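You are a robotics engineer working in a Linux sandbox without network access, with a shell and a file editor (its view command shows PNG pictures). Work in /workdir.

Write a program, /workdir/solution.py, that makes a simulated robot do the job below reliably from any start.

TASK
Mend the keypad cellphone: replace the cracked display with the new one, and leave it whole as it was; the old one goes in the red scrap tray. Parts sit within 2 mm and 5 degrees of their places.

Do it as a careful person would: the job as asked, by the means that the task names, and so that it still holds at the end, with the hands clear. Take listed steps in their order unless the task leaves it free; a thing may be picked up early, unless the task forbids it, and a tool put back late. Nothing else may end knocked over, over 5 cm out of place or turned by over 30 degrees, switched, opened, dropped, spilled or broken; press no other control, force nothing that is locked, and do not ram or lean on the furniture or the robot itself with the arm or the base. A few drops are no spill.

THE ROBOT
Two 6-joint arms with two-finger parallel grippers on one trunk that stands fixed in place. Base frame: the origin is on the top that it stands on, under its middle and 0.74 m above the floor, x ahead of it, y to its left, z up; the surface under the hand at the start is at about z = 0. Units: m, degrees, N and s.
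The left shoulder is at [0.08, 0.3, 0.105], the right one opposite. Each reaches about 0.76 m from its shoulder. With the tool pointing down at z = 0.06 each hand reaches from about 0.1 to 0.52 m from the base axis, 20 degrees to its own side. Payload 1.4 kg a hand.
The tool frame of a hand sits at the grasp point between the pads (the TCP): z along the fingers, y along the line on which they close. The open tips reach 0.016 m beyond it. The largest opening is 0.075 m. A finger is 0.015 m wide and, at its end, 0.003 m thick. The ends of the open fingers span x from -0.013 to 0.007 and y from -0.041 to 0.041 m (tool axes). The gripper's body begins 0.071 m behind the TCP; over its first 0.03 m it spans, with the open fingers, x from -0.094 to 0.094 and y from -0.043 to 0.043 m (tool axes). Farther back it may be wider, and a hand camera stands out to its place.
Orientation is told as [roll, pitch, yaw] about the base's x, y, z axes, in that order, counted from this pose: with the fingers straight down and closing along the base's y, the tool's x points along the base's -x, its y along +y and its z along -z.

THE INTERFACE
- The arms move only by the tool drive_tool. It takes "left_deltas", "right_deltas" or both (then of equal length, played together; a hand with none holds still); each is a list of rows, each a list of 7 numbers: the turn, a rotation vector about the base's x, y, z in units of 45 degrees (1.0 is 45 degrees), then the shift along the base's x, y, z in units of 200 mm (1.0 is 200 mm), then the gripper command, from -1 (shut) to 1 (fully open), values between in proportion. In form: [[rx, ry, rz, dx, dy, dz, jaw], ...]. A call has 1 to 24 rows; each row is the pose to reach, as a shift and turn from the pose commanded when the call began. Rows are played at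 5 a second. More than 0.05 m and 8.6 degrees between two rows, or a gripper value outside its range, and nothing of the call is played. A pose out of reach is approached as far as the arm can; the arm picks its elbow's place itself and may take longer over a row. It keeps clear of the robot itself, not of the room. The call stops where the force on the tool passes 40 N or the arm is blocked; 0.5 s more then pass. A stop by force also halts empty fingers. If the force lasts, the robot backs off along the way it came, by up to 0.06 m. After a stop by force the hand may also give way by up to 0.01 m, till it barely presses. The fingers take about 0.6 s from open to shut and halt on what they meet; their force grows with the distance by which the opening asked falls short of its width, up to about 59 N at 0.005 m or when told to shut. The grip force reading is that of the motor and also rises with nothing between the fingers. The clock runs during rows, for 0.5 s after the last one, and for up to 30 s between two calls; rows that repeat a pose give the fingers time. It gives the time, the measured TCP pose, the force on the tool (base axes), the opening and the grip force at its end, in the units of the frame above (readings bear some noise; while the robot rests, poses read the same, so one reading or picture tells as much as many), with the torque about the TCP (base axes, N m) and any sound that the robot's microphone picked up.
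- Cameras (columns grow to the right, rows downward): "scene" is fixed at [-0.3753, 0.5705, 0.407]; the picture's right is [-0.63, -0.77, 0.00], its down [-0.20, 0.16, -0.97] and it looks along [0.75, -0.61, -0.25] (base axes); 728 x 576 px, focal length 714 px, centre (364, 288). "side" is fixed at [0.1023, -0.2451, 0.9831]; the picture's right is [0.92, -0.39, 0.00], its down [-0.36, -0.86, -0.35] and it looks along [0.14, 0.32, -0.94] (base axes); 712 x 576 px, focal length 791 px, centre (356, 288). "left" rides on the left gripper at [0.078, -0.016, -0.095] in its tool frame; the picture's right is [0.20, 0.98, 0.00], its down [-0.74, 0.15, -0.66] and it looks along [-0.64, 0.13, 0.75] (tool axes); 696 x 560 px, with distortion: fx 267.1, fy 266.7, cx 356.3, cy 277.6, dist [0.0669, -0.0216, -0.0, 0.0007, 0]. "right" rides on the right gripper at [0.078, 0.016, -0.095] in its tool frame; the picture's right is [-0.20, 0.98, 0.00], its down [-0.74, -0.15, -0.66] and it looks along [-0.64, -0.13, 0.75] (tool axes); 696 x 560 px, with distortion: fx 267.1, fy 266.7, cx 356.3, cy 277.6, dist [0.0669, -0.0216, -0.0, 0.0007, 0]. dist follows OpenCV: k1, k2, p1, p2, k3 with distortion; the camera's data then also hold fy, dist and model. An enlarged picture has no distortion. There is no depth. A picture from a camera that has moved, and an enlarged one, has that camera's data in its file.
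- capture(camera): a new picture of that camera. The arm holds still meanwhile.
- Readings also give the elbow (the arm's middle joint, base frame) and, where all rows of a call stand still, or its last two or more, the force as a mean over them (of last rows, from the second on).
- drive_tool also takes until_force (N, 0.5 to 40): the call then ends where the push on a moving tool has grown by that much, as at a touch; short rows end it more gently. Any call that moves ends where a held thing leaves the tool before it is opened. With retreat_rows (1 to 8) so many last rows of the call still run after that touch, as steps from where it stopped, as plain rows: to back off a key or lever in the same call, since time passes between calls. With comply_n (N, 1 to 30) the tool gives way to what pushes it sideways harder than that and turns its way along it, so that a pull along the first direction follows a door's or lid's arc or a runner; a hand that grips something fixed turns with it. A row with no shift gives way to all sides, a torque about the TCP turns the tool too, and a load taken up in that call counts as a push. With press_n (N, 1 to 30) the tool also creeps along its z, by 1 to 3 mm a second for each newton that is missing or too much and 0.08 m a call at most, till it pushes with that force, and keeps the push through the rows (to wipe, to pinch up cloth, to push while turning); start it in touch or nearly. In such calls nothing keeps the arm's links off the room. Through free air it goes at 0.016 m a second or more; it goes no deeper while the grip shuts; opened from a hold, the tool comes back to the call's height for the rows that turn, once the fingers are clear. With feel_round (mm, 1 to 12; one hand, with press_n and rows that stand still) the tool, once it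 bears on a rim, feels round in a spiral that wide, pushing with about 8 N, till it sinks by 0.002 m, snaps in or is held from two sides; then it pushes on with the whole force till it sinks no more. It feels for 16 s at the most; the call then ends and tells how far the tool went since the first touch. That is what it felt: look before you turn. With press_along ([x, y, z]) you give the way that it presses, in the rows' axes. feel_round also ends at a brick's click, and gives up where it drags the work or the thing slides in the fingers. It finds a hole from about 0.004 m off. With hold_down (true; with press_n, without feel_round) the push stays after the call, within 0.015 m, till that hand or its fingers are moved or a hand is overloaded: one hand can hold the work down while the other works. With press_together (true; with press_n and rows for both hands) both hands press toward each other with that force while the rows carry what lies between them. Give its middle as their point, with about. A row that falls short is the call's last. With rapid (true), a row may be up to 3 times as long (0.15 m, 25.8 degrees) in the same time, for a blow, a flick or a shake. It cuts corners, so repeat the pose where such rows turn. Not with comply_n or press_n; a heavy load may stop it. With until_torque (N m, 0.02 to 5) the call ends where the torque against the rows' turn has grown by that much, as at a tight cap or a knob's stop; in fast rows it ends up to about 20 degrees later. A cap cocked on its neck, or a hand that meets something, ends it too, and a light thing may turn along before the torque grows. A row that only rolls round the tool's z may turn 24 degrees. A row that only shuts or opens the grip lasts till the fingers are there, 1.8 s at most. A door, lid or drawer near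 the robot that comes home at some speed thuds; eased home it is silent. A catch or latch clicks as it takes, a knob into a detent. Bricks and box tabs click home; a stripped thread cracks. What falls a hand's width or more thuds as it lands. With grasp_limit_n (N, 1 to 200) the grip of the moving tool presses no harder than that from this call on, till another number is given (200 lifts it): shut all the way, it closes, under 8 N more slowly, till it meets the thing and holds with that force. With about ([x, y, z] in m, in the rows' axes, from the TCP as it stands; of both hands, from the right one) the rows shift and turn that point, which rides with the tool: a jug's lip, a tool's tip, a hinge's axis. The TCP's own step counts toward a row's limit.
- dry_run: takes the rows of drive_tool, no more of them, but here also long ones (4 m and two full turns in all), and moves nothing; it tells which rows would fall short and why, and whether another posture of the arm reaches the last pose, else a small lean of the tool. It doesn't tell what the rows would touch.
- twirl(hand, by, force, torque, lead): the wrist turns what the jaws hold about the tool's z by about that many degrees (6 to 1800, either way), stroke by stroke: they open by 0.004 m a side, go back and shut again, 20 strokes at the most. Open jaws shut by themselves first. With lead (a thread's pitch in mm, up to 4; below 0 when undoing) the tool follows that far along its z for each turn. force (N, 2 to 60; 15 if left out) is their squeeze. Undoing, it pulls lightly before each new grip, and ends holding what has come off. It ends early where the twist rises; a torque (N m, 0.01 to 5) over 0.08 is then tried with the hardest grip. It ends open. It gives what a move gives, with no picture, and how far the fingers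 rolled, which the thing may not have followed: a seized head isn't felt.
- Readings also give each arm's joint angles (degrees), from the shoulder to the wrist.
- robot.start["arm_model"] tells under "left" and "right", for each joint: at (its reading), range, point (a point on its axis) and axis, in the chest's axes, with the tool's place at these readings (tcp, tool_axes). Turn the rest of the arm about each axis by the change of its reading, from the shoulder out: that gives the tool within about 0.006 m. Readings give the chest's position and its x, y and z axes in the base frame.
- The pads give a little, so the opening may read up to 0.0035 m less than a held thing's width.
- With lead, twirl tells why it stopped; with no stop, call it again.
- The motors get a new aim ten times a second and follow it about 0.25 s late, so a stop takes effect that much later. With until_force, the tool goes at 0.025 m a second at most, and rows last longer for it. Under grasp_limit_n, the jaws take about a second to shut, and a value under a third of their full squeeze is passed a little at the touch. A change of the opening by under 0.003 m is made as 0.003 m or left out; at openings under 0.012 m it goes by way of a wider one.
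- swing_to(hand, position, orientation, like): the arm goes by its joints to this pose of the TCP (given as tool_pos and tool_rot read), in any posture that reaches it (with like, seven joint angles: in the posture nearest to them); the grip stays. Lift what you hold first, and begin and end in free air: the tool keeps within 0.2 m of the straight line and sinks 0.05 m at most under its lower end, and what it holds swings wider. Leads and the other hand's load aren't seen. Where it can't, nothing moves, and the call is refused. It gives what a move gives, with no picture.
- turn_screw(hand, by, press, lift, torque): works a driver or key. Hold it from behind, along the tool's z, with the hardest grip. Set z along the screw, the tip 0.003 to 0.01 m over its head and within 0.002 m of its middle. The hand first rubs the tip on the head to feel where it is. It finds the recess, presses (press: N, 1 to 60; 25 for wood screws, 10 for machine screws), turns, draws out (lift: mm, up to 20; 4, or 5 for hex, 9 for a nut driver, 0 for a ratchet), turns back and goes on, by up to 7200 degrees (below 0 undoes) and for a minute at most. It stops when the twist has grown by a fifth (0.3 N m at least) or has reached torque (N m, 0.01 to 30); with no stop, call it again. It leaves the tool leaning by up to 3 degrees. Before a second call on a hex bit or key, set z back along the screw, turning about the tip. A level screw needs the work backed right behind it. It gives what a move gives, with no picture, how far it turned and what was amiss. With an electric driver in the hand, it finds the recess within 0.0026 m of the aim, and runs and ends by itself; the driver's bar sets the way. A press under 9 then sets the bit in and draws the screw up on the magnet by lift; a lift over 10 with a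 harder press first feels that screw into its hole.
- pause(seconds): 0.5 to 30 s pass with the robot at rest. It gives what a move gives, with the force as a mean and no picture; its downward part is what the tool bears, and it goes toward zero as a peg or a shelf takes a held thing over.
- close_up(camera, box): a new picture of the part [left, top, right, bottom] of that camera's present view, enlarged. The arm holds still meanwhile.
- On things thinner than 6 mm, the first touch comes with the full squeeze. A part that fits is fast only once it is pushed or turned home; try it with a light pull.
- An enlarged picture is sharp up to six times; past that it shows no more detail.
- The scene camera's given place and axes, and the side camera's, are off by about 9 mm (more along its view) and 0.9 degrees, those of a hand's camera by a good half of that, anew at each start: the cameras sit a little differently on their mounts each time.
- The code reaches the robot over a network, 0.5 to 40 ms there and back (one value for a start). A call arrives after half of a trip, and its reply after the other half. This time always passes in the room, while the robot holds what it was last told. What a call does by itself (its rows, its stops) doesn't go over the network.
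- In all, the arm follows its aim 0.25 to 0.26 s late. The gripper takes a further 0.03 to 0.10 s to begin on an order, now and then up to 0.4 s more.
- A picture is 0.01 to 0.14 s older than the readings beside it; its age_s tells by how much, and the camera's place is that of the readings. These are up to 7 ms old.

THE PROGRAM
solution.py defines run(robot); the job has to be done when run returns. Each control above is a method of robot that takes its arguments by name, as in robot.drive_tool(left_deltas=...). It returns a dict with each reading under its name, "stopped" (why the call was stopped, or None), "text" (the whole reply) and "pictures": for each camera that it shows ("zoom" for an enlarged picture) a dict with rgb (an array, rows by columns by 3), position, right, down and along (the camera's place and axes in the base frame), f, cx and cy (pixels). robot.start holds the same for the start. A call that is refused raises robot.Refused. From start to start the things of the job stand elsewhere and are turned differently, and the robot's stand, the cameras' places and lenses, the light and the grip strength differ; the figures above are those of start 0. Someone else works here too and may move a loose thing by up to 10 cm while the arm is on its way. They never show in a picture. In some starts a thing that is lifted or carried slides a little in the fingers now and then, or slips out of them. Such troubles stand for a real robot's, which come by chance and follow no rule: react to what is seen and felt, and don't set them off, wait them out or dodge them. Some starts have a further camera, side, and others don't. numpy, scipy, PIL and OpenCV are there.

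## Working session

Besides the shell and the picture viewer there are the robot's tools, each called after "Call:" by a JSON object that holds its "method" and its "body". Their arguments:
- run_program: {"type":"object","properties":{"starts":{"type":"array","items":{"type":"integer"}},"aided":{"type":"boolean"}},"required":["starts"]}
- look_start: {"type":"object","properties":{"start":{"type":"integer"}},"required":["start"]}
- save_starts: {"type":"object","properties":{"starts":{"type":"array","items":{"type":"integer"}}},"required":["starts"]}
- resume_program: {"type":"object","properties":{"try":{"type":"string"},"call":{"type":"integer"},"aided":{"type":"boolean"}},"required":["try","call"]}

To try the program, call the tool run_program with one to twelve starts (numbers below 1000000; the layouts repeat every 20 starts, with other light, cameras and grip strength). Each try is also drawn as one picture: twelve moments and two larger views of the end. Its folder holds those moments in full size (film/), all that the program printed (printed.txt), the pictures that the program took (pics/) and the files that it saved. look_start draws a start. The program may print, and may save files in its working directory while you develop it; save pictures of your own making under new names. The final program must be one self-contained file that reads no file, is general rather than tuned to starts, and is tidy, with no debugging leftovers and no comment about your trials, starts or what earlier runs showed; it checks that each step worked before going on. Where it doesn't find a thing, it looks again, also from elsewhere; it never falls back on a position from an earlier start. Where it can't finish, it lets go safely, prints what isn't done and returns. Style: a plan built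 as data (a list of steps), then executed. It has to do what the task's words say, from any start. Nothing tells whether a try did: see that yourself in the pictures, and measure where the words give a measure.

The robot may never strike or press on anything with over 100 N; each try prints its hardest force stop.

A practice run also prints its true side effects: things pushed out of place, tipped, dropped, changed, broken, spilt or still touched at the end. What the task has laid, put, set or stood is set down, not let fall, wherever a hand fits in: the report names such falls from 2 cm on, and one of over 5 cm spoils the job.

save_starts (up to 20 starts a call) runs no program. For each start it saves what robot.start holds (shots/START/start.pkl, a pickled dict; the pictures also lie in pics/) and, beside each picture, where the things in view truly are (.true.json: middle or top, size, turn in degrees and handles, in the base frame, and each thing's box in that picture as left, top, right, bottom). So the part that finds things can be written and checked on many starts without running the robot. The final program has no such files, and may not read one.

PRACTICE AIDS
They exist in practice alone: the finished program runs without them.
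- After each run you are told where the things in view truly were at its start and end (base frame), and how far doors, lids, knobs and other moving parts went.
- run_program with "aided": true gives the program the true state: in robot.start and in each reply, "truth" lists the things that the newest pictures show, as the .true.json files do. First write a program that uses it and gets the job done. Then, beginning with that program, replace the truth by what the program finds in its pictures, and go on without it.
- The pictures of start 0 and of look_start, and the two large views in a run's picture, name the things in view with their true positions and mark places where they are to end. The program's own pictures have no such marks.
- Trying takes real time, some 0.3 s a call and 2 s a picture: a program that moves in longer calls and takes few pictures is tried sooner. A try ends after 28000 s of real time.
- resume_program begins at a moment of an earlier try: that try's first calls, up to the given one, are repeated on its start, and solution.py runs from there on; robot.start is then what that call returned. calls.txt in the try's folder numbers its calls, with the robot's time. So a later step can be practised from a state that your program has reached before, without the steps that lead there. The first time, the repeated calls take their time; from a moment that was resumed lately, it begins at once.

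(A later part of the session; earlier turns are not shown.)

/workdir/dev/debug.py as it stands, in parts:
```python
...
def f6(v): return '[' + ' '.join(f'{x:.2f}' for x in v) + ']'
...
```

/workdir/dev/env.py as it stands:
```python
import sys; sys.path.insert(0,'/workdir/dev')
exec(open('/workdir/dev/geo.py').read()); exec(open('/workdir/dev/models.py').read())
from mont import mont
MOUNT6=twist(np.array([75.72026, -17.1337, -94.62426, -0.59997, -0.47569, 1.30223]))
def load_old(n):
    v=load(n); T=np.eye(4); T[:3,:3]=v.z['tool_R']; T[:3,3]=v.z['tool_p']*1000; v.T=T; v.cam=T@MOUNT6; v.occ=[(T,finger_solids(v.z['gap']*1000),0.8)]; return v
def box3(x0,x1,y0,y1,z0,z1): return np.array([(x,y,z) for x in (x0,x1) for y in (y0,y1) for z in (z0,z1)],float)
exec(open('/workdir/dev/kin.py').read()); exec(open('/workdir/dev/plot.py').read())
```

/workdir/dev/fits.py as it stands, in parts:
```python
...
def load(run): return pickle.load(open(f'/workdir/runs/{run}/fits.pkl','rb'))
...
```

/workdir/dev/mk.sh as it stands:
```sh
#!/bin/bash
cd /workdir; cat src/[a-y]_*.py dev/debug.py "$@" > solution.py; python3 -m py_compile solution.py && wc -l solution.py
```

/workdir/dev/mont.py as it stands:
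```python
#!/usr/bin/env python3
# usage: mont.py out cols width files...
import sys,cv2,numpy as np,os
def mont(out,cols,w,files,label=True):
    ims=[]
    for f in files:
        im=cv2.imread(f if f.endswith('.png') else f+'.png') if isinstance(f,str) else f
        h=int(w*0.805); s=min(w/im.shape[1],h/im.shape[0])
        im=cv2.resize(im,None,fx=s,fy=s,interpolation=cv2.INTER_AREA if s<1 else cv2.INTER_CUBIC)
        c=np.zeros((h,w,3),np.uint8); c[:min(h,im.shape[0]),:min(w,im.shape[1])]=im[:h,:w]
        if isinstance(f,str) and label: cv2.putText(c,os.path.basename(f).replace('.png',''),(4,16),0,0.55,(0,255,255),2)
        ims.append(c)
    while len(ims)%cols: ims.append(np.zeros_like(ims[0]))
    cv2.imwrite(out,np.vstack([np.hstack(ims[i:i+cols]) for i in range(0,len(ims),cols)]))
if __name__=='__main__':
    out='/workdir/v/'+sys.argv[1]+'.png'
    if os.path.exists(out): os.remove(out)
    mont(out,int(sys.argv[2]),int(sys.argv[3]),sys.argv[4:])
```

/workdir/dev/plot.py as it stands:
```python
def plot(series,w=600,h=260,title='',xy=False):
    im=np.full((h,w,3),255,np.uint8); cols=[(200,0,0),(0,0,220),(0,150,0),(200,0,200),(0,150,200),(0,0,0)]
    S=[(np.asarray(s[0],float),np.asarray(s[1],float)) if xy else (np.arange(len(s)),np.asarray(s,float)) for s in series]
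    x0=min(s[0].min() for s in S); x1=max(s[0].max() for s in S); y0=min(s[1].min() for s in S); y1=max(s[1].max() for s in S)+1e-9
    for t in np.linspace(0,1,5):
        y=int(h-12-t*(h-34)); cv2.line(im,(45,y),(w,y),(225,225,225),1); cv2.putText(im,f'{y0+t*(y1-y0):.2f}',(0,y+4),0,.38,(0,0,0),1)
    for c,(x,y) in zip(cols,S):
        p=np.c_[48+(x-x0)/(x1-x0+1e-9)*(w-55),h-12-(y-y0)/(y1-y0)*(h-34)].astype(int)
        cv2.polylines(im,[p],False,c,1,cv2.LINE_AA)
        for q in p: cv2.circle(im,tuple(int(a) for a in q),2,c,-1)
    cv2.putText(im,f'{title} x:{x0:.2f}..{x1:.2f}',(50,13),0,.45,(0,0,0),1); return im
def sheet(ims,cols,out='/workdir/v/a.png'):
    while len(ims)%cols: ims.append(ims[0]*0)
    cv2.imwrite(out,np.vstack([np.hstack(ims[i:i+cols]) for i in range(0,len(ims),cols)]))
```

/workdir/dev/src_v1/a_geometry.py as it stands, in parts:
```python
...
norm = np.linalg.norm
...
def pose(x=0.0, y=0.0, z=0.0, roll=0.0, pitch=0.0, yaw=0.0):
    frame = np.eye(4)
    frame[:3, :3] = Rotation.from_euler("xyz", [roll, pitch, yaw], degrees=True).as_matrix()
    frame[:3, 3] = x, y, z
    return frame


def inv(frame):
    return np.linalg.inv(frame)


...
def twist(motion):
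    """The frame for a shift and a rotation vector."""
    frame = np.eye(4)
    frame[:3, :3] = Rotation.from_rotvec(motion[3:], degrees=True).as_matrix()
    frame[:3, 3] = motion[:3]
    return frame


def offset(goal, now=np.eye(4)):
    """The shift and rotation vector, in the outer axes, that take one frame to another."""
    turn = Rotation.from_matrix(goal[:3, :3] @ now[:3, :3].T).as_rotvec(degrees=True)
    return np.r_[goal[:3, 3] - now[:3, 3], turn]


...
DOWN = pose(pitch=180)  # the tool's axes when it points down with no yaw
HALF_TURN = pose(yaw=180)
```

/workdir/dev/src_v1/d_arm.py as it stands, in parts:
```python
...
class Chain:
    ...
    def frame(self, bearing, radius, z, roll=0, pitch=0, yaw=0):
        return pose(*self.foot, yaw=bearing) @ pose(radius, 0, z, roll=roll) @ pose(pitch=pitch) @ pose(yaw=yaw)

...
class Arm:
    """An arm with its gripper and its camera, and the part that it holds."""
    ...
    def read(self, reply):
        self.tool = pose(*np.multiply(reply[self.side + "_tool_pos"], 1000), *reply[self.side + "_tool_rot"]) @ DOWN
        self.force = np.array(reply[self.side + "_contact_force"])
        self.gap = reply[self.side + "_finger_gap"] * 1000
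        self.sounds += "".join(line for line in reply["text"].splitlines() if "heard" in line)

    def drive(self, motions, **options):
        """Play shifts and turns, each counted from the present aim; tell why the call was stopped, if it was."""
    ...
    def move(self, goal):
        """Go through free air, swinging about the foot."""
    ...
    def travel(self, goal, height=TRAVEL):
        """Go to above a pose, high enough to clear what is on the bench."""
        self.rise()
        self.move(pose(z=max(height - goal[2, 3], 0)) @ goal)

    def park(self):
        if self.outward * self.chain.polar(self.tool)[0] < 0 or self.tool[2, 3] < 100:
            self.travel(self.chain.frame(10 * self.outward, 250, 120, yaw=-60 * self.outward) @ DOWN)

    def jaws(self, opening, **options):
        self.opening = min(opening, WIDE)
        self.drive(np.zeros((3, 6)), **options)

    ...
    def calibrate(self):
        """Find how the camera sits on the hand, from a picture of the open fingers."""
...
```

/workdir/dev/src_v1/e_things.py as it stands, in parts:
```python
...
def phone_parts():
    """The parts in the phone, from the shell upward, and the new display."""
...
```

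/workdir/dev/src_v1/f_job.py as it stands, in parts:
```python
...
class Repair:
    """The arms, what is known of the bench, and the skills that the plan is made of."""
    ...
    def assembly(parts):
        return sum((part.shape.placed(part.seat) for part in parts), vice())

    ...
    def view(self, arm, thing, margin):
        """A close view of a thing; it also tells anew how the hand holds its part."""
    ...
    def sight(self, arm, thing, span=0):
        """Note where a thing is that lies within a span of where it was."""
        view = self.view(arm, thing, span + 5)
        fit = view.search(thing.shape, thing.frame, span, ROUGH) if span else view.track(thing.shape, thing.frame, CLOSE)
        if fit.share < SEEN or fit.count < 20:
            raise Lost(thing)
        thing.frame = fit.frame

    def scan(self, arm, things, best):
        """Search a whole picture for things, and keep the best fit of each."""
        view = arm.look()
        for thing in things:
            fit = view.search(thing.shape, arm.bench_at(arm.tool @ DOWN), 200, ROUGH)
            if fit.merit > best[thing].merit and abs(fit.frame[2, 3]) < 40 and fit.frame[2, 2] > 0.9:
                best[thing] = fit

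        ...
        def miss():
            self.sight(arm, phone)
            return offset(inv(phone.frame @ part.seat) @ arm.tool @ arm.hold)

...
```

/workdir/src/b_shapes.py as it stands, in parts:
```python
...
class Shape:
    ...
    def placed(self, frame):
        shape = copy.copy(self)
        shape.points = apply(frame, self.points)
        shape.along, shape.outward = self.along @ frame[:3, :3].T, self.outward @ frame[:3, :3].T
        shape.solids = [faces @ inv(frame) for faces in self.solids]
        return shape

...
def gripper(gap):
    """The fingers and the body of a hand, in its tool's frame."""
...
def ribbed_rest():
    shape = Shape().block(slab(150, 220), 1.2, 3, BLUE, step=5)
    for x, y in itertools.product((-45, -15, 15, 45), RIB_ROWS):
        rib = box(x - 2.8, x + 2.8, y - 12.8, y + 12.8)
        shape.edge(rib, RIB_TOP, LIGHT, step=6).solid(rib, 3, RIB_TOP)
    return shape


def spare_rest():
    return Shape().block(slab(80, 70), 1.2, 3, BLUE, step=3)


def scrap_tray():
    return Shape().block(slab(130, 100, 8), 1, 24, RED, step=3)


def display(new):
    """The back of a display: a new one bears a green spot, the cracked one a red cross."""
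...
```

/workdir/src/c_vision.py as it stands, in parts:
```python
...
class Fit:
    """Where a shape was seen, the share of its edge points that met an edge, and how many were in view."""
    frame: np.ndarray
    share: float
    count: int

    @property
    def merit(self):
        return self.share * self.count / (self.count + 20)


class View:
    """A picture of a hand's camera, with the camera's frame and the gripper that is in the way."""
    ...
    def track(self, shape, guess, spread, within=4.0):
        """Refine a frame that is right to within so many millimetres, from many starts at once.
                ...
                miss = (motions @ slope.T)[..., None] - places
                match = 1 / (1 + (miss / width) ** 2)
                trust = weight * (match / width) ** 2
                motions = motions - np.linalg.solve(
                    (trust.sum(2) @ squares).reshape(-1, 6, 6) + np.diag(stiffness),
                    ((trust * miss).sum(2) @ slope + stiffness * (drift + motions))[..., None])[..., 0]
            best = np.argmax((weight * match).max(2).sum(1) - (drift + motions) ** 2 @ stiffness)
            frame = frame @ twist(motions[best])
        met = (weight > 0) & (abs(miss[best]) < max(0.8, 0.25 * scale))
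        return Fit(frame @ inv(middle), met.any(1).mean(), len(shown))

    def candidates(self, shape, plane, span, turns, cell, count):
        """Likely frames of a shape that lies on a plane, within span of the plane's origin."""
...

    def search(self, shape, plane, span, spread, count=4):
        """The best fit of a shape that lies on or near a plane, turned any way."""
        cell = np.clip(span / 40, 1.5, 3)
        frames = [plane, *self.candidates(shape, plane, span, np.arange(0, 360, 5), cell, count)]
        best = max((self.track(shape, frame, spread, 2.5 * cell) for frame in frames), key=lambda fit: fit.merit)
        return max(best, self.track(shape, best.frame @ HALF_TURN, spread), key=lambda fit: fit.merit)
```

```bash
cd /workdir; python3 - <<'EOF'
s=open('src/c_vision.py').read()
s=s.replace('''        met = (weight > 0) & (abs(miss[best]) < max(0.8, 0.25 * scale))
        return Fit(frame @ inv(middle), met.any(1).mean(), len(shown))
''','''        met, tones = ((weight > 0) & (abs(miss[best]) < max(0.8, 0.25 * scale))).any(1), shape.tone[shown]
        weakest = min((met[tones == tone].sum() + 2) / ((tones == tone).sum() + 2) for tone in set(tones))
        return Fit(frame @ inv(middle), min(met.mean(), 2.5 * weakest), len(shown))
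''')
s=s.replace('''    """Where a shape was seen, the share of its edge points that met an edge, and how many were in view."""''','''    """Where a shape was seen, the share of its edge points that met an edge, and how many were in view.

    The share is low if the edges of any one tone are missing: that tells the two displays apart.
    """''')
open('src/c_vision.py','w').write(s)
EOF
cat > dev/x_id.py <<'EOF'

def _run(robot):
    R=Repair(robot); _D['R']=R; arm=R.left; R.right.park(); arm.move(arm.chain.frame(0,270,130)@DOWN); arm.calibrate()
    best={R.phone:Fit(None,0,0)}
    for b in (-25,-55):
        arm.move(arm.chain.frame(b,270,130,yaw=-60)@DOWN); R.scan(arm,[R.phone],best)
    R.phone.frame=best[R.phone].frame; G=pose(z=41+16)@DOWN; arm.opening=70
    arm.travel(R.phone.frame@G); R.sight(arm,R.phone,span=40); arm.move(R.phone.frame@G); R.sight(arm,R.phone)
    rng=np.random.default_rng(1); out=[]
    def seen():
        R.sight(arm,R.phone); return inv(R.phone.frame)@arm.tool
    def rows(d,mode):
        up=np.r_[0,0,1,0,0,0]; rad=np.r_[0,0,0,arm.tool[:2,3]-arm.chain.foot,0]; rad/=norm(rad)
        if mode=='updown': return [d+up*a for a in (4,6,5,4,3,2,1,0,0)]
        if mode=='roll': return [d+up*a+rad*1.5*r for a,r in zip((6,10,10,8,6,4,2.5,1,0,0),(.5,1,1,.5,0,0,0,0,0,0))]
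        if mode=='long': return [d+up*a+rad*2*r for a,r in zip((8,14,14,11,8,6,4,2.5,1,0,0,0,0,0),(.5,1,1,.6,.3,0,0,0,0,0,0,0,0,0))]
    for mode in ('updown','roll','long'):
        arm.drive(rows(np.zeros(6),mode)); A=seen(); E=[];E2=[]
        for k in range(14):
            goal=twist(np.r_[rng.normal(0,.8,3),0,0,0])@G@twist(np.r_[0,0,0,rng.normal(0,.25,3)])
            T=R.phone.frame@goal; d=offset(T,arm.tool); arm.drive(rows(d,mode)); A=seen(); E.append(offset(A,goal)); E2.append(offset(arm.tool,T))
        print(mode,'vision',f6(np.std(E,0)),'read',f6(np.std(E2,0)))
    for mode in ('roll','long'):
      for what in ('pause','rows','jaws','jaws20','down'):
        arm.opening=70; arm.drive(rows(offset(R.phone.frame@pose(z=3)@G,arm.tool),mode)); A=seen(); T=arm.tool
        if what=='pause': arm.read(robot.pause(seconds=2))
        if what=='rows': arm.drive(np.zeros((10,6)))
        if what=='jaws': arm.jaws(40,grasp_limit_n=200)
        if what=='jaws20': arm.jaws(0,grasp_limit_n=20)
        if what=='down': arm.drive([np.r_[0,0,-a,0,0,0] for a in (1,2,3,3)])
        T2=arm.tool
        if 'jaws' in what: arm.jaws(70,grasp_limit_n=200)
        print(mode,what,f6(offset(seen(),A)),f6(offset(T2,T)[:3]),f6(offset(arm.tool,T)[:3]))
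EOF
dev/mk.sh dev/x_id.py
```

```text
1123 solution.py
```

Call:
{"method": "run_program", "body": {"starts": [11,12,6]}}

```text
start 11: the program ran to its end; ended at 214 s after 145 calls; force stops 0; side effects: none; picture: runs/015_start11/film.png
truly, at the start (base frame, m): new display middle [0.285, -0.15, 0.014], turned -76.0 degrees; grey chassis middle [0.355, 0.01, 0.031], turned -90.0 degrees; red back cover middle [0.355, 0.01, 0.035], turned -90.0 degrees; scrap top [0.415, -0.22, 0.004], turned -90.0 degrees; red scrap tray middle [0.415, -0.22, 0.013], turned -90.0 degrees; ribbed parts rest middle [0.35, 0.235, 0.006], turned -90.0 degrees; spare part rest middle [0.285, -0.15, 0.006], turned -76.0 degrees; leaflet middle [0.606, 0.131, 0.133], turned -98.0 degrees
truly, at the end (base frame, m): new display middle [0.285, -0.15, 0.014], turned -76.0 degrees; grey chassis middle [0.355, 0.01, 0.031], turned -90.0 degrees; red back cover middle [0.355, 0.01, 0.035], turned -90.0 degrees; scrap top [0.415, -0.22, 0.004], turned -90.0 degrees; spare part rest middle [0.285, -0.15, 0.006], turned -76.0 degrees; red scrap tray middle [0.415, -0.22, 0.013], turned -90.0 degrees; ribbed parts rest middle [0.35, 0.235, 0.006], turned -90.0 degrees; leaflet middle [0.606, 0.131, 0.133], turned -98.0 degrees
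updown vision [0.63 0.99 2.64 0.39 0.29 0.26] read [1.11 0.70 2.11 0.23 0.32 0.23]
roll vision [0.39 0.46 1.71 0.21 0.24 0.32] read [0.39 0.47 1.29 0.24 0.21 0.29]
long vision [0.45 0.58 1.88 0.26 0.16 0.23] read [0.57 0.50 1.47 0.16 0.26 0.23]
roll pause [-0.13 -0.01 -0.04 0.01 -0.01 0.02] [-0.10 0.10 -0.10] [-0.10 0.10 -0.10]
roll rows [-0.07 -0.01 0.10 0.01 -0.02 0.01] [0.00 0.00 0.10] [0.00 0.00 0.10]
roll jaws [-0.47 -0.66 -1.35 -0.22 0.01 0.03] [-0.20 0.50 -0.90] [-0.30 0.70 -1.00]
roll jaws20 [0.16 0.87 0.02 0.21 -0.37 0.13] [0.00 -0.60 0.00] [0.10 -0.30 -0.30]
roll down [-0.43 0.98 -1.97 0.05 -0.09 0.13] [0.60 0.40 -2.40] [0.60 0.40 -2.40]
long pause [-0.08 -0.07 -0.10 -0.02 -0.01 0.00] [-0.10 0.10 -0.10] [-0.10 0.10 -0.10]
long rows [-0.10 -0.08 -0.02 0.00 -0.00 -0.01] [-0.10 0.10 0.00] [-0.10 0.10 0.00]
long jaws [-0.28 -0.48 -2.31 -0.12 -0.01 0.01] [-0.30 0.10 -0.20] [-0.10 0.10 -1.90]
long jaws20 [0.94 1.44 1.87 0.17 -0.55 0.14] [0.90 -1.40 1.40] [1.00 -1.40 1.40]
long down [-0.53 -0.40 -3.19 -0.11 0.09 -0.00] [-0.70 0.60 -3.30] [-0.70 0.60 -3.30]
calls 145 t 214.1 cpu 12

start 12: the program ran to its end; ended at 211 s after 145 calls; force stops 0; side effects: none; picture: runs/015_start12/film.png
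truly, at the start (base frame, m): new display middle [0.134, -0.021, 0.014], turned -54.0 degrees; grey chassis middle [0.255, 0.06, 0.031], turned -90.0 degrees; red back cover middle [0.255, 0.06, 0.035], turned -90.0 degrees; scrap top [0.315, -0.17, 0.004], turned -90.0 degrees; red scrap tray middle [0.315, -0.17, 0.013], turned -90.0 degrees; ribbed parts rest middle [0.25, 0.285, 0.006], turned -90.0 degrees; leaflet middle [0.488, 0.045, 0.133], turned -92.0 degrees; spare part rest middle [0.134, -0.021, 0.006], turned -54.0 degrees
truly, at the end (base frame, m): new display middle [0.134, -0.021, 0.014], turned -54.0 degrees; grey chassis middle [0.255, 0.06, 0.031], turned -90.0 degrees; red back cover middle [0.255, 0.06, 0.035], turned -90.0 degrees; scrap top [0.315, -0.17, 0.004], turned -90.0 degrees; spare part rest middle [0.134, -0.021, 0.006], turned -54.0 degrees; red scrap tray middle [0.315, -0.17, 0.013], turned -90.0 degrees; leaflet middle [0.488, 0.045, 0.133], turned -92.0 degrees; ribbed parts rest middle [0.25, 0.285, 0.006], turned -90.0 degrees
updown vision [0.78 0.48 1.63 0.26 0.34 0.31] read [0.57 0.70 1.34 0.28 0.21 0.27]
roll vision [0.53 0.57 1.01 0.18 0.14 0.29] read [0.55 0.53 0.95 0.12 0.18 0.24]
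long vision [0.43 0.77 0.39 0.15 0.17 0.16] read [0.76 0.48 0.43 0.20 0.14 0.19]
roll pause [-0.17 -0.03 -0.20 -0.03 0.03 0.02] [-0.10 0.10 -0.20] [-0.10 0.10 -0.20]
roll rows [-0.16 -0.00 -0.04 0.00 0.00 0.02] [0.00 0.20 -0.10] [0.00 0.20 -0.10]
roll jaws [-0.24 -0.47 -0.60 -0.13 -0.00 0.02] [-0.40 -0.30 0.00] [-0.50 0.20 -0.30]
roll jaws20 [-0.53 0.02 -1.68 -0.47 -0.29 0.34] [0.20 0.80 -1.40] [-0.50 0.30 -1.30]
roll down [-0.56 -0.35 -3.32 -0.02 0.01 0.02] [-0.70 0.30 -3.30] [-0.70 0.30 -3.30]
long pause [-0.17 -0.05 -0.24 -0.02 0.04 0.01] [0.00 0.20 -0.10] [0.00 0.20 -0.10]
long rows [-0.13 -0.09 -0.21 -0.03 0.03 0.00] [-0.10 0.10 -0.20] [-0.10 0.10 -0.20]
long jaws [-0.44 -0.35 -1.37 -0.11 0.01 0.04] [0.20 0.30 -1.00] [0.10 0.30 -1.10]
long jaws20 [0.43 0.89 -1.09 -0.35 -0.40 0.05] [-0.40 -0.90 -0.80] [0.50 -0.90 -0.90]
long down [0.12 0.22 -3.16 0.01 -0.05 -0.03] [0.20 -0.10 -3.40] [0.20 -0.10 -3.40]
calls 145 t 211.0 cpu 11

start 6: the program ran to its end; ended at 209 s after 145 calls; force stops 0; side effects: none; picture: runs/015_start6/film.png
truly, at the start (base frame, m): new display middle [0.227, 0.094, 0.014], turned -116.0 degrees; grey chassis middle [0.355, 0.16, 0.031], turned -90.0 degrees; red back cover middle [0.355, 0.16, 0.035], turned -90.0 degrees; scrap top [0.415, -0.07, 0.004], turned -90.0 degrees; ribbed parts rest middle [0.35, 0.385, 0.006], turned -90.0 degrees; red scrap tray middle [0.415, -0.07, 0.013], turned -90.0 degrees; leaflet middle [0.625, 0.124, 0.133], turned -104.0 degrees; spare part rest middle [0.227, 0.094, 0.006], turned -116.0 degrees
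truly, at the end (base frame, m): new display middle [0.227, 0.094, 0.014], turned -116.0 degrees; grey chassis middle [0.355, 0.16, 0.031], turned -90.0 degrees; red back cover middle [0.355, 0.16, 0.035], turned -90.0 degrees; scrap top [0.415, -0.07, 0.004], turned -90.0 degrees; spare part rest middle [0.227, 0.094, 0.006], turned -116.0 degrees; ribbed parts rest middle [0.35, 0.385, 0.006], turned -90.0 degrees; red scrap tray middle [0.415, -0.07, 0.013], turned -90.0 degrees; leaflet middle [0.625, 0.124, 0.133], turned -104.0 degrees
updown vision [0.99 0.67 1.35 0.26 0.29 0.15] read [0.73 0.82 1.10 0.26 0.22 0.17]
roll vision [0.30 0.49 0.93 0.12 0.16 0.33] read [0.57 0.47 0.80 0.17 0.13 0.29]
long vision [0.49 0.46 0.79 0.20 0.09 0.15] read [0.46 0.61 0.68 0.12 0.17 0.12]
roll pause [-0.11 -0.09 -0.14 -0.05 0.00 -0.01] [-0.10 0.00 -0.10] [-0.10 0.00 -0.10]
roll rows [-0.18 -0.11 -0.24 -0.04 0.03 0.01] [-0.10 0.10 -0.20] [-0.10 0.10 -0.20]
roll jaws [0.88 0.39 -0.73 0.08 -0.31 0.02] [0.50 -0.30 -0.50] [0.30 -0.40 -0.50]
roll jaws20 [-0.04 -0.59 -1.63 -0.17 -0.22 0.07] [-0.60 -0.30 -1.40] [-0.60 -0.60 -1.30]
roll down [-0.09 -0.18 -2.72 0.06 -0.05 0.01] [-0.50 -0.40 -2.80] [-0.50 -0.40 -2.80]
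long pause [-0.13 -0.07 -0.20 -0.03 0.02 0.02] [-0.10 0.10 -0.10] [-0.10 0.10 -0.10]
long rows [-0.11 -0.11 -0.22 -0.05 0.01 -0.01] [-0.10 0.10 -0.20] [-0.10 0.10 -0.20]
long jaws [-0.41 -0.33 -1.91 -0.15 -0.19 -0.05] [-0.20 0.50 -1.10] [0.00 0.50 -1.30]
long jaws20 [0.82 0.77 -1.71 0.03 -0.20 -0.06] [0.80 -1.80 -0.90] [0.60 -1.50 -1.10]
long down [-0.47 -0.47 -2.97 0.01 -0.02 0.03] [-0.50 0.20 -2.90] [-0.50 0.20 -2.90]
calls 145 t 209.3 cpu 12
```

```bash
cd /workdir; cat > dev/x_id.py <<'EOF'

PROF=dict(slow=((6,10,10,8,6,4,2.5,1,0,0),(.5,1,1,.5,0,0,0,0,0,0)),
 mid=((8,12,12,9,6,3,0,0),(.5,1,1,0,0,0,0,0)),
 fast=((8,12,12,12,6,0,0),(.5,1,1,0,0,0,0)),
 step=((8,12,12,12,12,0,0),(.5,1,1,0,0,0,0)),
 step6=((6,6,6,6,6,0,0),(.5,1,1,0,0,0,0)),
 both=((8,12,12,12,6,0,0),(.5,1,1,1,.5,0,0)),
 creep=((6,10,10,8,6,4,3,2.5,2,1.5,1.2,.9,.6,.3,0,0),(.5,1,1,.8,.6,.4,.3,.25,.2,.15,.12,.09,.06,.03,0,0)))
def _run(robot):
    arm=Arm(robot,'left'); arm.move(arm.chain.frame(0,270,130)@DOWN); rng=np.random.default_rng(1); out=[]
    for r in (410,290):
        arm.move(arm.chain.frame(-45,r,70,yaw=-45)@DOWN); arm.jaws(50)
        up=np.r_[0,0,1,0,0,0]; rad=np.r_[0,0,0,arm.tool[:2,3]-arm.chain.foot,0]; rad/=norm(rad); R=pose(yaw=45)[:3,:3]
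        c=np.zeros(6); T0=arm.tool
        for mode,(Z,A) in PROF.items():
            E=[];S=[]
            for k in range(20):
                d=np.r_[rng.normal(0,.7,3),rng.normal(0,.2,3)]-0.5*c; c=c+d; arm.opening=50
                arm.drive([d+up*a+rad*1.5*b for a,b in zip(Z,A)]); e=offset(arm.tool,T0)-c; E.append(np.r_[R@e[:3],R@e[3:]])
                if k%4==3:
                    T=arm.tool; arm.jaws(42); S.append(R@offset(arm.tool,T)[:3]); arm.jaws(50)
            out.append((r,mode,E,S)); print(r,mode,'mean',f6(np.mean(E,0)[:3]),'sd',f6(np.std(E,0)),'sink',f6(np.array(S)[:,2]))
    pickle.dump(out,open('id.pkl','wb'))
EOF
dev/mk.sh dev/x_id.py
```

```text
1113 solution.py
```

Call:
{"method": "run_program", "body": {"starts": [11,12], "aided": true}}

```text
start 11: the program ran to its end; ended at 847 s after 425 calls; force stops 0; side effects: none; picture: runs/016_start11/film.png
truly, at the start (base frame, m): new display middle [0.285, -0.15, 0.014], turned -76.0 degrees; grey chassis middle [0.355, 0.01, 0.031], turned -90.0 degrees; red back cover middle [0.355, 0.01, 0.035], turned -90.0 degrees; scrap top [0.415, -0.22, 0.004], turned -90.0 degrees; red scrap tray middle [0.415, -0.22, 0.013], turned -90.0 degrees; ribbed parts rest middle [0.35, 0.235, 0.006], turned -90.0 degrees; spare part rest middle [0.285, -0.15, 0.006], turned -76.0 degrees; leaflet middle [0.606, 0.131, 0.133], turned -98.0 degrees
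truly, at the end (base frame, m): new display middle [0.285, -0.15, 0.014], turned -76.0 degrees; grey chassis middle [0.355, 0.01, 0.031], turned -90.0 degrees; red back cover middle [0.355, 0.01, 0.035], turned -90.0 degrees; scrap top [0.415, -0.22, 0.004], turned -90.0 degrees; red scrap tray middle [0.415, -0.22, 0.013], turned -90.0 degrees; ribbed parts rest middle [0.35, 0.235, 0.006], turned -90.0 degrees; spare part rest middle [0.285, -0.15, 0.006], turned -76.0 degrees; leaflet middle [0.606, 0.131, 0.133], turned -98.0 degrees
410 slow mean [-0.51 1.75 -0.17] sd [0.41 0.31 1.32 0.14 0.16 0.19] sink [-0.30 -0.40 -0.10 -2.10 -0.10]
410 mid mean [-0.47 1.72 -0.66] sd [0.41 0.38 1.21 0.12 0.14 0.13] sink [-2.10 -0.90 -0.10 0.60 0.00]
410 fast mean [-0.43 1.65 -0.19] sd [0.65 0.45 1.17 0.09 0.16 0.14] sink [1.40 -0.40 0.60 -0.10 -0.20]
410 step mean [-0.67 1.58 -0.44] sd [0.52 0.44 1.20 0.11 0.14 0.21] sink [-0.20 0.50 -1.10 0.50 -1.40]
410 step6 mean [-0.32 1.21 -0.16] sd [0.41 0.45 0.98 0.08 0.15 0.16] sink [-0.20 -1.40 -0.20 -0.10 -1.00]
410 both mean [-0.08 0.99 -0.50] sd [0.65 0.46 1.41 0.08 0.18 0.20] sink [-1.90 -0.10 0.20 2.00 1.20]
410 creep mean [0.04 1.15 -0.99] sd [0.54 0.37 1.05 0.14 0.15 0.16] sink [-1.70 0.20 -0.30 0.20 0.90]
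290 slow mean [-0.07 -0.49 1.12] sd [0.52 0.34 0.65 0.19 0.09 0.20] sink [-0.20 -0.90 -1.30 0.00 -0.70]
290 mid mean [-0.23 -0.58 1.56] sd [0.45 0.31 0.40 0.14 0.10 0.20] sink [-1.80 -0.20 -1.20 -0.90 -0.10]
290 fast mean [-0.29 -0.42 1.52] sd [0.59 0.46 0.53 0.13 0.10 0.15] sink [-1.30 -0.40 -0.50 0.00 -1.00]
290 step mean [-0.50 -0.09 1.62] sd [0.53 0.67 0.57 0.12 0.12 0.13] sink [-0.10 -0.60 0.00 -0.70 -0.50]
290 step6 mean [-0.06 -0.68 1.05] sd [0.61 0.45 0.48 0.13 0.15 0.21] sink [-0.20 -0.50 -0.50 -1.20 -0.20]
290 both mean [0.11 -0.86 1.37] sd [0.53 0.36 0.63 0.11 0.11 0.12] sink [-0.10 -1.30 -0.10 -0.40 -1.20]
290 creep mean [0.31 -0.75 1.12] sd [0.31 0.35 0.58 0.19 0.08 0.17] sink [-0.10 -0.40 -0.40 -0.10 -0.20]
calls 425 t 846.7 cpu 1

start 12: the program ran to its end; ended at 838 s after 425 calls; force stops 0; side effects: none; picture: runs/016_start12/film.png
truly, at the start (base frame, m): new display middle [0.134, -0.021, 0.014], turned -54.0 degrees; grey chassis middle [0.255, 0.06, 0.031], turned -90.0 degrees; red back cover middle [0.255, 0.06, 0.035], turned -90.0 degrees; scrap top [0.315, -0.17, 0.004], turned -90.0 degrees; red scrap tray middle [0.315, -0.17, 0.013], turned -90.0 degrees; ribbed parts rest middle [0.25, 0.285, 0.006], turned -90.0 degrees; leaflet middle [0.488, 0.045, 0.133], turned -92.0 degrees; spare part rest middle [0.134, -0.021, 0.006], turned -54.0 degrees
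truly, at the end (base frame, m): new display middle [0.134, -0.021, 0.014], turned -54.0 degrees; grey chassis middle [0.255, 0.06, 0.031], turned -90.0 degrees; red back cover middle [0.255, 0.06, 0.035], turned -90.0 degrees; scrap top [0.315, -0.17, 0.004], turned -90.0 degrees; spare part rest middle [0.134, -0.021, 0.006], turned -54.0 degrees; red scrap tray middle [0.315, -0.17, 0.013], turned -90.0 degrees; ribbed parts rest middle [0.25, 0.285, 0.006], turned -90.0 degrees; leaflet middle [0.488, 0.045, 0.133], turned -92.0 degrees
410 slow mean [-1.16 3.11 0.61] sd [0.49 0.35 1.13 0.15 0.15 0.15] sink [0.50 -0.50 0.00 -0.30 -0.10]
410 mid mean [-1.08 2.79 0.35] sd [0.64 0.37 1.17 0.15 0.12 0.17] sink [-2.50 -0.50 -0.40 -0.20 -0.30]
410 fast mean [-0.96 2.90 0.57] sd [0.45 0.31 0.72 0.16 0.08 0.18] sink [-0.20 -1.50 -0.10 -0.60 -0.20]
410 step mean [-1.30 2.61 0.01] sd [0.69 0.51 1.07 0.08 0.11 0.14] sink [-1.80 0.40 -1.80 -0.30 -2.30]
410 step6 mean [-0.73 2.77 0.50] sd [0.48 0.30 0.96 0.16 0.14 0.19] sink [-0.30 0.40 -0.30 -0.50 -0.40]
410 both mean [-0.57 2.42 0.49] sd [0.44 0.40 1.07 0.09 0.15 0.19] sink [-2.60 0.00 -1.50 0.20 0.10]
410 creep mean [-0.76 2.58 0.11] sd [0.33 0.38 1.19 0.17 0.12 0.15] sink [-0.50 -0.30 -0.80 1.20 -0.20]
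290 slow mean [-1.88 -0.93 1.95] sd [0.43 0.38 0.56 0.14 0.09 0.13] sink [-0.10 -0.20 -0.90 -0.20 -1.20]
290 mid mean [-1.76 -0.77 2.51] sd [0.39 0.42 0.49 0.16 0.13 0.17] sink [-0.20 -0.70 -0.10 -0.50 -0.30]
290 fast mean [-1.86 -0.88 2.40] sd [0.44 0.36 0.49 0.12 0.11 0.16] sink [-0.10 -0.30 -0.20 -0.10 -0.50]
290 step mean [-2.07 -0.66 2.57] sd [0.57 0.52 0.68 0.10 0.09 0.19] sink [-0.50 0.30 -0.20 -0.20 -0.20]
290 step6 mean [-1.51 -1.04 2.12] sd [0.62 0.48 0.52 0.11 0.15 0.22] sink [-1.00 -0.40 -0.40 -0.50 -0.50]
290 both mean [-1.43 -1.19 1.95] sd [0.39 0.35 0.67 0.08 0.08 0.10] sink [-0.30 -0.20 -0.30 0.00 -0.50]
290 creep mean [-1.40 -1.10 2.16] sd [0.52 0.40 0.55 0.18 0.12 0.16] sink [-0.80 -0.20 0.00 -0.20 0.00]
calls 425 t 838.5 cpu 1
```

```bash
cd /workdir; cat > /tmp/a.py <<'EOF'
exec(open('/workdir/dev/new.py').read())
for run in ('016_start11','016_start12'):
    out=pickle.load(open(f'runs/{run}/id.pkl','rb')); rng=np.random.default_rng(1); R=pose(yaw=45)[:3,:3]; last=None; X=[]
    for r,mode,E,S in out:
        if r!=last: c=np.zeros(6); last=r
        for k in range(20):
            d=np.r_[rng.normal(0,.7,3),rng.normal(0,.2,3)]-0.5*c; c=c+d; X.append(np.r_[r,R@c[:3],R@c[3:],R@d[:3],E[k]-np.mean(E,0)])
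    X=np.array(X)
    for r in (410,290):
        Y=X[X[:,0]==r]; e=Y[:,10:]; print(run,r,'lag1',np.array([np.corrcoef(e[1:,j],e[:-1,j])[0,1] for j in range(3)]),'corr c',np.array([np.corrcoef(Y[:,1+j],e[:,j])[0,1] for j in range(6)]),'corr ez,er',np.corrcoef(e[:,2],e[:,0])[0,1].round(2))
        if r==410:
            print(e[:40,2].round(1)); i=np.argsort(Y[:,3]); print('by cz',(e[i,2])[::3].round(1))
EOF
python3 /tmp/a.py
```

```text
016_start11 410 lag1 [0.01 0.2  0.09] corr c [ 0.07 -0.1  -0.01  0.17 -0.21 -0.55] corr ez,er 0.59
[ 2.4  1.3  2.1  0.4  0.8 -2.4 -1.6 -0.5 -1.4  0.9 -0.3 -0.5 -1.2 -1.5  1.1  2.1 -0.3 -0.3 -0.7 -0.4  2.1  0.1 -1.2  2.5  2.  -0.2 -0.6  1.6 -0.4 -1.1 -0.6  0.6  0.1  0.2 -0.8 -0.7 -1.3 -1.2 -1.8  0.6]
by cz [-1.6 -0.6  1.3  1.9 -0.7  1.3 -0.7 -0.3  0.6 -1.3 -1.4  1.   2.1 -1.2 -0.8  0.1 -1.2 -0.4 -0.2 -2.2 -0.7 -2.4 -0.7 -0.5  1.8 -1.6 -1.3  2.1  1.4  0.8 -0.3 -1.8 -1.6  2.6  0.3  0.1  0.3 -1.2 -1.5 -0.2  1.3  0.1 -0.7
 -1.3  1.5  0.2 -1.6]
016_start11 290 lag1 [-0.03  0.17  0.06] corr c [ 0.08 -0.09  0.08  0.26 -0.07 -0.33] corr ez,er 0.42
016_start12 410 lag1 [-0.02  0.09  0.05] corr c [ 0.15 -0.2   0.02  0.08 -0.1  -0.57] corr ez,er 0.58
[ 1.  -1.4  1.2 -0.2  1.  -0.9 -1.1 -1.3 -1.5  0.6 -1.  -0.6 -0.6 -1.8  0.7  1.1  1.4  0.6  2.   0.9 -0.9 -1.  -1.2  0.9  1.5  1.2 -0.6 -0.8 -0.6 -0.6  0.8 -0.9  1.4  2.   0.1 -2.1  0.6  0.2 -1.7  1.7]
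by cz [-1.4 -0.6 -0.1  1.5 -0.2 -0.9 -1.4  1.4  1.7 -0.1 -1.3  0.7 -0.9  0.2  0.4 -0.1 -0.6 -0.9 -0.7  0.9 -2.1 -0.9  2.   1.1  1.3 -0.  -0.1  1.1 -0.6  1.   0.8 -1.7 -1.1  0.8  0.7 -2.   1.7 -0.4 -1.8  0.2 -1.4 -0.4 -1.6
 -1.4  0.5  2.  -0.3]
016_start12 290 lag1 [-0.07  0.13 -0.08] corr c [ 0.2   0.02 -0.04 -0.02 -0.24 -0.44] corr ez,er 0.43
```

```bash
cd /workdir; ls runs/010_start0 runs/011_start13 | head -30; python3 - <<'EOF'
import pickle,glob
for f in glob.glob('/workdir/runs/010_start0/*.pkl'):
    d=pickle.load(open(f,'rb')); print(f,type(d),len(d)); x=d[0] if isinstance(d,(list,tuple)) else d
    print(type(x), [(k,type(v)) for k,v in x.items()] if isinstance(x,dict) else [type(v) for v in x])
EOF
cat dev/t8.py | head -30
```

```text
runs/010_start0:
calls.txt
film
film.png
left_cal.pkl
left_s0.pkl
left_s1.pkl
left_s2.pkl
left_s3.pkl
pics
printed.txt
right_cal.pkl
right_s0.pkl
solution.py

runs/011_start13:
calls.txt
film
film.png
left_cal.pkl
left_s0.pkl
left_s1.pkl
left_s2.pkl
left_s3.pkl
pics
printed.txt
right_cal.pkl
right_s0.pkl
right_s1.pkl
right_s2.pkl
/workdir/runs/010_start0/left_s0.pkl <class 'dict'> 16
<class 'dict'> [('position', <class 'numpy.ndarray'>), ('right', <class 'numpy.ndarray'>), ('down', <class 'numpy.ndarray'>), ('along', <class 'numpy.ndarray'>), ('f', <class 'float'>), ('cx', <class 'float'>), ('cy', <class 'float'>), ('fy', <class 'float'>), ('dist', <class 'numpy.ndarray'>), ('model', <class 'str'>), ('age_s', <class 'float'>), ('rgb', <class 'numpy.ndarray'>), ('T', <class 'numpy.ndarray'>), ('mount', <class 'numpy.ndarray'>), ('gap', <class 'float'>), ('truth', <class 'list'>)]
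/workdir/runs/010_start0/left_s3.pkl <class 'dict'> 16
<class 'dict'> [('position', <class 'numpy.ndarray'>), ('right', <class 'numpy.ndarray'>), ('down', <class 'numpy.ndarray'>), ('along', <class 'numpy.ndarray'>), ('f', <class 'float'>), ('cx', <class 'float'>), ('cy', <class 'float'>), ('fy', <class 'float'>), ('dist', <class 'numpy.ndarray'>), ('model', <class 'str'>), ('age_s', <class 'float'>), ('rgb', <class 'numpy.ndarray'>), ('T', <class 'numpy.ndarray'>), ('mount', <class 'numpy.ndarray'>), ('gap', <class 'float'>), ('truth', <class 'list'>)]
/workdir/runs/010_start0/right_s0.pkl <class 'dict'> 16
<class 'dict'> [('position', <class 'numpy.ndarray'>), ('right', <class 'numpy.ndarray'>), ('down', <class 'numpy.ndarray'>), ('along', <class 'numpy.ndarray'>), ('f', <class 'float'>), ('cx', <class 'float'>), ('cy', <class 'float'>), ('fy', <class 'float'>), ('dist', <class 'numpy.ndarray'>), ('model', <class 'str'>), ('age_s', <class 'float'>), ('rgb', <class 'numpy.ndarray'>), ('T', <class 'numpy.ndarray'>), ('mount', <class 'numpy.ndarray'>), ('gap', <class 'float'>), ('truth', <class 'list'>)]
/workdir/runs/010_start0/right_cal.pkl <class 'dict'> 13
<class 'dict'> [('position', <class 'numpy.ndarray'>), ('right', <class 'numpy.ndarray'>), ('down', <class 'numpy.ndarray'>), ('along', <class 'numpy.ndarray'>), ('f', <class 'float'>), ('cx', <class 'float'>), ('cy', <class 'float'>), ('age_s', <class 'float'>), ('rgb', <class 'numpy.ndarray'>), ('T', <class 'numpy.ndarray'>), ('mount', <class 'numpy.ndarray'>), ('gap', <class 'float'>), ('truth', <class 'list'>)]
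/workdir/runs/010_start0/left_s1.pkl <class 'dict'> 16
<class 'dict'> [('position', <class 'numpy.ndarray'>), ('right', <class 'numpy.ndarray'>), ('down', <class 'numpy.ndarray'>), ('along', <class 'numpy.ndarray'>), ('f', <class 'float'>), ('cx', <class 'float'>), ('cy', <class 'float'>), ('fy', <class 'float'>), ('dist', <class 'numpy.ndarray'>), ('model', <class 'str'>), ('age_s', <class 'float'>), ('rgb', <class 'numpy.ndarray'>), ('T', <class 'numpy.ndarray'>), ('mount', <class 'numpy.ndarray'>), ('gap', <class 'float'>), ('truth', <class 'list'>)]
/workdir/runs/010_start0/left_cal.pkl <class 'dict'> 13
<class 'dict'> [('position', <class 'numpy.ndarray'>), ('right', <class 'numpy.ndarray'>), ('down', <class 'numpy.ndarray'>), ('along', <class 'numpy.ndarray'>), ('f', <class 'float'>), ('cx', <class 'float'>), ('cy', <class 'float'>), ('age_s', <class 'float'>), ('rgb', <class 'numpy.ndarray'>), ('T', <class 'numpy.ndarray'>), ('mount', <class 'numpy.ndarray'>), ('gap', <class 'float'>), ('truth', <class 'list'>)]
/workdir/runs/010_start0/left_s2.pkl <class 'dict'> 16
<class 'dict'> [('position', <class 'numpy.ndarray'>), ('right', <class 'numpy.ndarray'>), ('down', <class 'numpy.ndarray'>), ('along', <class 'numpy.ndarray'>), ('f', <class 'float'>), ('cx', <class 'float'>), ('cy', <class 'float'>), ('fy', <class 'float'>), ('dist', <class 'numpy.ndarray'>), ('model', <class 'str'>), ('age_s', <class 'float'>), ('rgb', <class 'numpy.ndarray'>), ('T', <class 'numpy.ndarray'>), ('mount', <class 'numpy.ndarray'>), ('gap', <class 'float'>), ('truth', <class 'list'>)]
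exec(open('/workdir/dev/env.py').read())
from scipy.optimize import least_squares
st=pickle.load(open('shots/6/start.pkl','rb')); C=Chain(st['arm_model']['left'])
par,obs=pickle.load(open('v/obs7.pkl','rb'))
c=pose((0,0,25))
D=[]
for z,pre,H in obs:
    T=z['T']; q=C.ik(T,z['q'][C.k]); D.append((T,q,inv(T@MOUNT6)@H@c,pre))
def torque(q):
    # lever arms of gravity about each joint for point masses at the elbow, wrist and hand
    T=np.eye(4); ax=[];pt=[]
    for a,p,d in zip(C.axis,C.point,np.radians(q-C.at)):
        ax.append(T[:3,:3]@a); pt.append(apply(T,p)); S=twist(np.r_[0,0,0,a*d]); S[:3,3]=p-S[:3,:3]@p; T=T@S
    T=T@C.T0; hand=apply(T,(10,0,-110)); g=np.array([0,0,-1.])
    ms=[(2,pt[2],0.8),(3,pt[3],0.8),(6,hand,1.2)]
    return np.array([sum(m*np.cross(p-pt[j],g)@ax[j] for k,p,m in ms if k>j) for j in range(6)])/1000*9.81
def true(T,q,x):
    return C.fk(q+x[:6]+x[6:12]*torque(q))[0]@inv(C.fk(q)[0])@T@twist(x[12:18]*[1,1,1,.01745,.01745,.01745])
for name,sig in (('rigid',[1e-4]*12+[1e-4]*6),('offsets',[3]*6+[1e-4]*6+[1e-4]*6),('offsets+mount',[3]*6+[1e-4]*6+[2,2,2,1,1,1]),('all',[3]*6+[.3,.3,.5,2,2,2]+[2,2,2,1,1,1])):
    sig=np.array(sig)
    def res(x):
        H=pose(x[18:21],(0,0,x[21]) if name!='rigid' else x[[22,23,21]])@c
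        return np.concatenate([untwist(inv(H)@true(T,q,x)@MOUNT6@O)*[1,1,1,57.3,57.3,57.3]/.3 for T,q,O,_ in D]+[x[:18]/sig,[x[20]/.3]])
    s=least_squares(res,np.r_[np.zeros(18),355,160,0,-90,0,0]); r=s.fun[:6*len(D)].reshape(-1,6)*.3
    print(name,r.std(0),'\n ',s.x[:6],s.x[6:12],s.x[12:18],s.x[18:])
print(r); print([torque(d[1]) for d in D[:6]])
```

```bash
cd /workdir; python3 - <<'EOF'
s=open('src/c_vision.py').read()
a=s.index('    def search(')
s=s[:a]+'''    def search(self, shape, plane, span, spread, count=4):
        """The best fit of a shape that lies on or near a plane, turned any way and perhaps aslant."""
        cell = np.clip(span / 40, 1.5, 3)
        frames = [plane, *self.candidates(shape, plane, span, np.arange(0, 360, 5), cell, count)]
        best = max((self.track(shape, frame, spread, 2.5 * cell) for frame in frames), key=lambda fit: fit.merit)
        changes = [np.eye(4), HALF_TURN]
        if best.share < 0.8:
            changes += [pose(roll=12), pose(roll=-12), pose(pitch=12), pose(pitch=-12)]
        return max(best, *(self.track(shape, best.frame @ change, spread) for change in changes), key=lambda fit: fit.merit)


'''
s=s.replace("(self.count + 20)","(self.count + 30)")
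open('src/c_vision.py','w').write(s)
EOF
cat > dev/surv.py <<'EOF'
exec(open('/workdir/dev/new.py').read())
M={'red back cover':('phone',Repair.assembly(phone_parts()[0]),[0]),'ribbed parts rest':('ribs',ribbed_rest(),[0]),'red scrap tray':('tray',scrap_tray(),[0]),'spare part rest':('stand',spare_rest(),[0]),'new display':('new',display(True),[14])}
for run in sorted(glob.glob('runs/01[01]_start*'),key=lambda r:int(r.split('start')[1]))[int(sys.argv[1])::2]:
    D={f.split('/')[-1][:-4]:pickle.load(open(f,'rb')) for f in sorted(glob.glob(run+'/*_s?.pkl'))}; tr={}
    for d in D.values(): tr.update({t['name']:np.array(t['centre'])*1000 for t in d['truth']})
    line=run.split('start')[1]
    for n,(short,m,hs) in M.items():
        line+=' | '+short
        for k,d in D.items():
            if short in('phone','ribs') and k[0]=='r' or short=='tray' and k[0]=='l' or k=='left_s3': continue
            v=View(d,d['T']@d['mount'],gripper(round(d['gap'],1)).placed(d['T'])); f=v.search(m,pose(*d['T'][:2,3],hs[0]),200,ROUGH)
            ok=norm(f.frame[:2,3]-tr[n][:2])<40
            if f.merit>.3: line+=f" {k[0]}{k[-1]}{'=' if ok else '!'}{f.merit*100:.0f}"
    print(line,flush=True)
EOF
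export OMP_NUM_THREADS=1 OPENBLAS_NUM_THREADS=1; (python3 dev/surv.py 0 > /tmp/1 &  python3 dev/surv.py 1 > /tmp/2; wait); cat /tmp/1 /tmp/2 | sort -n
```

```text
Traceback (most recent call last):
  File "/workdir/dev/surv.py", line 5, in <module>
    for d in D.values(): tr.update({t['name']:np.array(t['centre'])*1000 for t in d['truth']})
                                                       ~^^^^^^^^^^
KeyError: 'centre'
Traceback (most recent call last):
  File "/workdir/dev/surv.py", line 5, in <module>
    for d in D.values(): tr.update({t['name']:np.array(t['centre'])*1000 for t in d['truth']})
                                                       ~^^^^^^^^^^
KeyError: 'centre'
```

```bash
cd /workdir; sed -i "s/for t in d\['truth'\]})/for t in d['truth'] if 'centre' in t})/" dev/surv.py; export OMP_NUM_THREADS=1 OPENBLAS_NUM_THREADS=1; (python3 dev/surv.py 0 > /tmp/1 &  python3 dev/surv.py 1 > /tmp/2; wait); cat /tmp/1 /tmp/2 | sort -n
```

```text
0 | phone l2=63 | ribs l0=82 l1=87 l2=69 | tray r0=75 | stand l0!48 l1!46 l2!52 r0!42 | new l1!31 l2!45
1 | phone l1=60 l2=66 | ribs l0=82 l1=70 | tray r0!40 | stand l0!45 l1!44 l2=68 r0!34 | new l1!33 l2=74
2 | phone l2=37 | ribs l1=83 l2=82 | tray r0=80 | stand l0!33 l1!47 l2!44 r0=77 | new r0=67
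3 | phone l1=61 l2=57 | ribs l0=85 l1=87 | tray r0=33 r1=78 | stand l0!48 l1!48 l2=67 r0!32 r1!40 | new l1!32 l2=79
4 | phone l1!31 l2=55 | ribs l0=78 l1=84 | tray r0=71 r1=80 | stand l0!39 l1!45 l2=66 r0!38 r1=68 | new l1!39 l2=67 r1=67
5 | phone l0!32 l1!36 l2=47 | ribs l1=78 l2=87 | tray r0=80 r1=72 r2!39 | stand l0!46 l1!55 l2!48 r0=69 r1=75 r2=77 | new l2!39 r0=77 r1=79 r2=80
7 | phone l2=53 | ribs l0=77 l1=87 l2=83 | tray r0=80 | stand l0!55 l1!50 l2!45 r0=68 | new l0!33 l2!39 r0=65
8 | phone l2=60 | ribs l0=82 l1=84 l2=73 | tray r0=62 r1=77 r2=65 | stand l0!49 l1!45 l2!49 r0!46 r1=64 r2=77 | new l1!30 r1!54 r2=83
9 | phone l1=55 l2=69 | ribs l0=85 l1=85 | tray r0!31 | stand l0!47 l1!46 l2=73 r0!34 | new l0!37 l1!46 l2=80
10 | phone l2=59 | ribs l0=80 l1=85 l2=81 | tray r0=80 | stand l0!45 l1!44 l2!45 r0=77 | new l0!31 l2!36 r0=48
11 | phone l2=48 | ribs l1=84 l2=85 | tray r0=81 | stand l0!47 l1!57 l2!44 r0=69 | new l2!35 r0=56
12 | phone | ribs l0=76 l1=85 l2=76 | tray r0=77 r1=81 | stand l0!42 l1!45 l2!44 r0!38 r1=59 | new l0!30 l1!35 l2!32 r1=57
13 | phone l1=55 l2=61 | ribs l0=78 l1=84 | tray r0=69 r1=81 r2=76 | stand l0!45 l1!45 l2=70 r0!37 r1!38 r2=77 | new l2=72 r0!33 r2=80
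14 | phone l2=44 | ribs l0=80 l1=84 l2=76 | tray r0=75 | stand l0!52 l1!42 l2!40 r0=32 | new l0!34 l1!30 l2!34 r0!36
15 | phone l0!34 l2=61 | ribs l0=83 l1=86 | tray r0=66 r1=80 r2=72 | stand l0!55 l1!45 l2=54 r0!31 r1!33 r2=77 | new l2!35 r2=64
16 | phone l0!33 l2=46 | ribs l0=79 l1=85 l2=76 | tray r0=77 r1=76 | stand l0!47 l1!47 l2!38 r0!38 r1=67 | new l1!41 l2!31 r1=59
17 | phone l0!32 l2=59 | ribs l0=79 l1=87 l2=78 | tray r0=76 r1=82 r2=58 | stand l0!46 l1!50 l2!47 r0=72 r1=65 r2=77 | new l0!32 l2!37 r0=78 r1=61 r2=77
19 | phone l2=40 | ribs l0=81 l1=83 l2=80 | tray r0=76 r1=77 r2=61 | stand l0!47 l1!48 l2!39 r1=63 r2=74 | new l0!31 r1=72 r2=79
```

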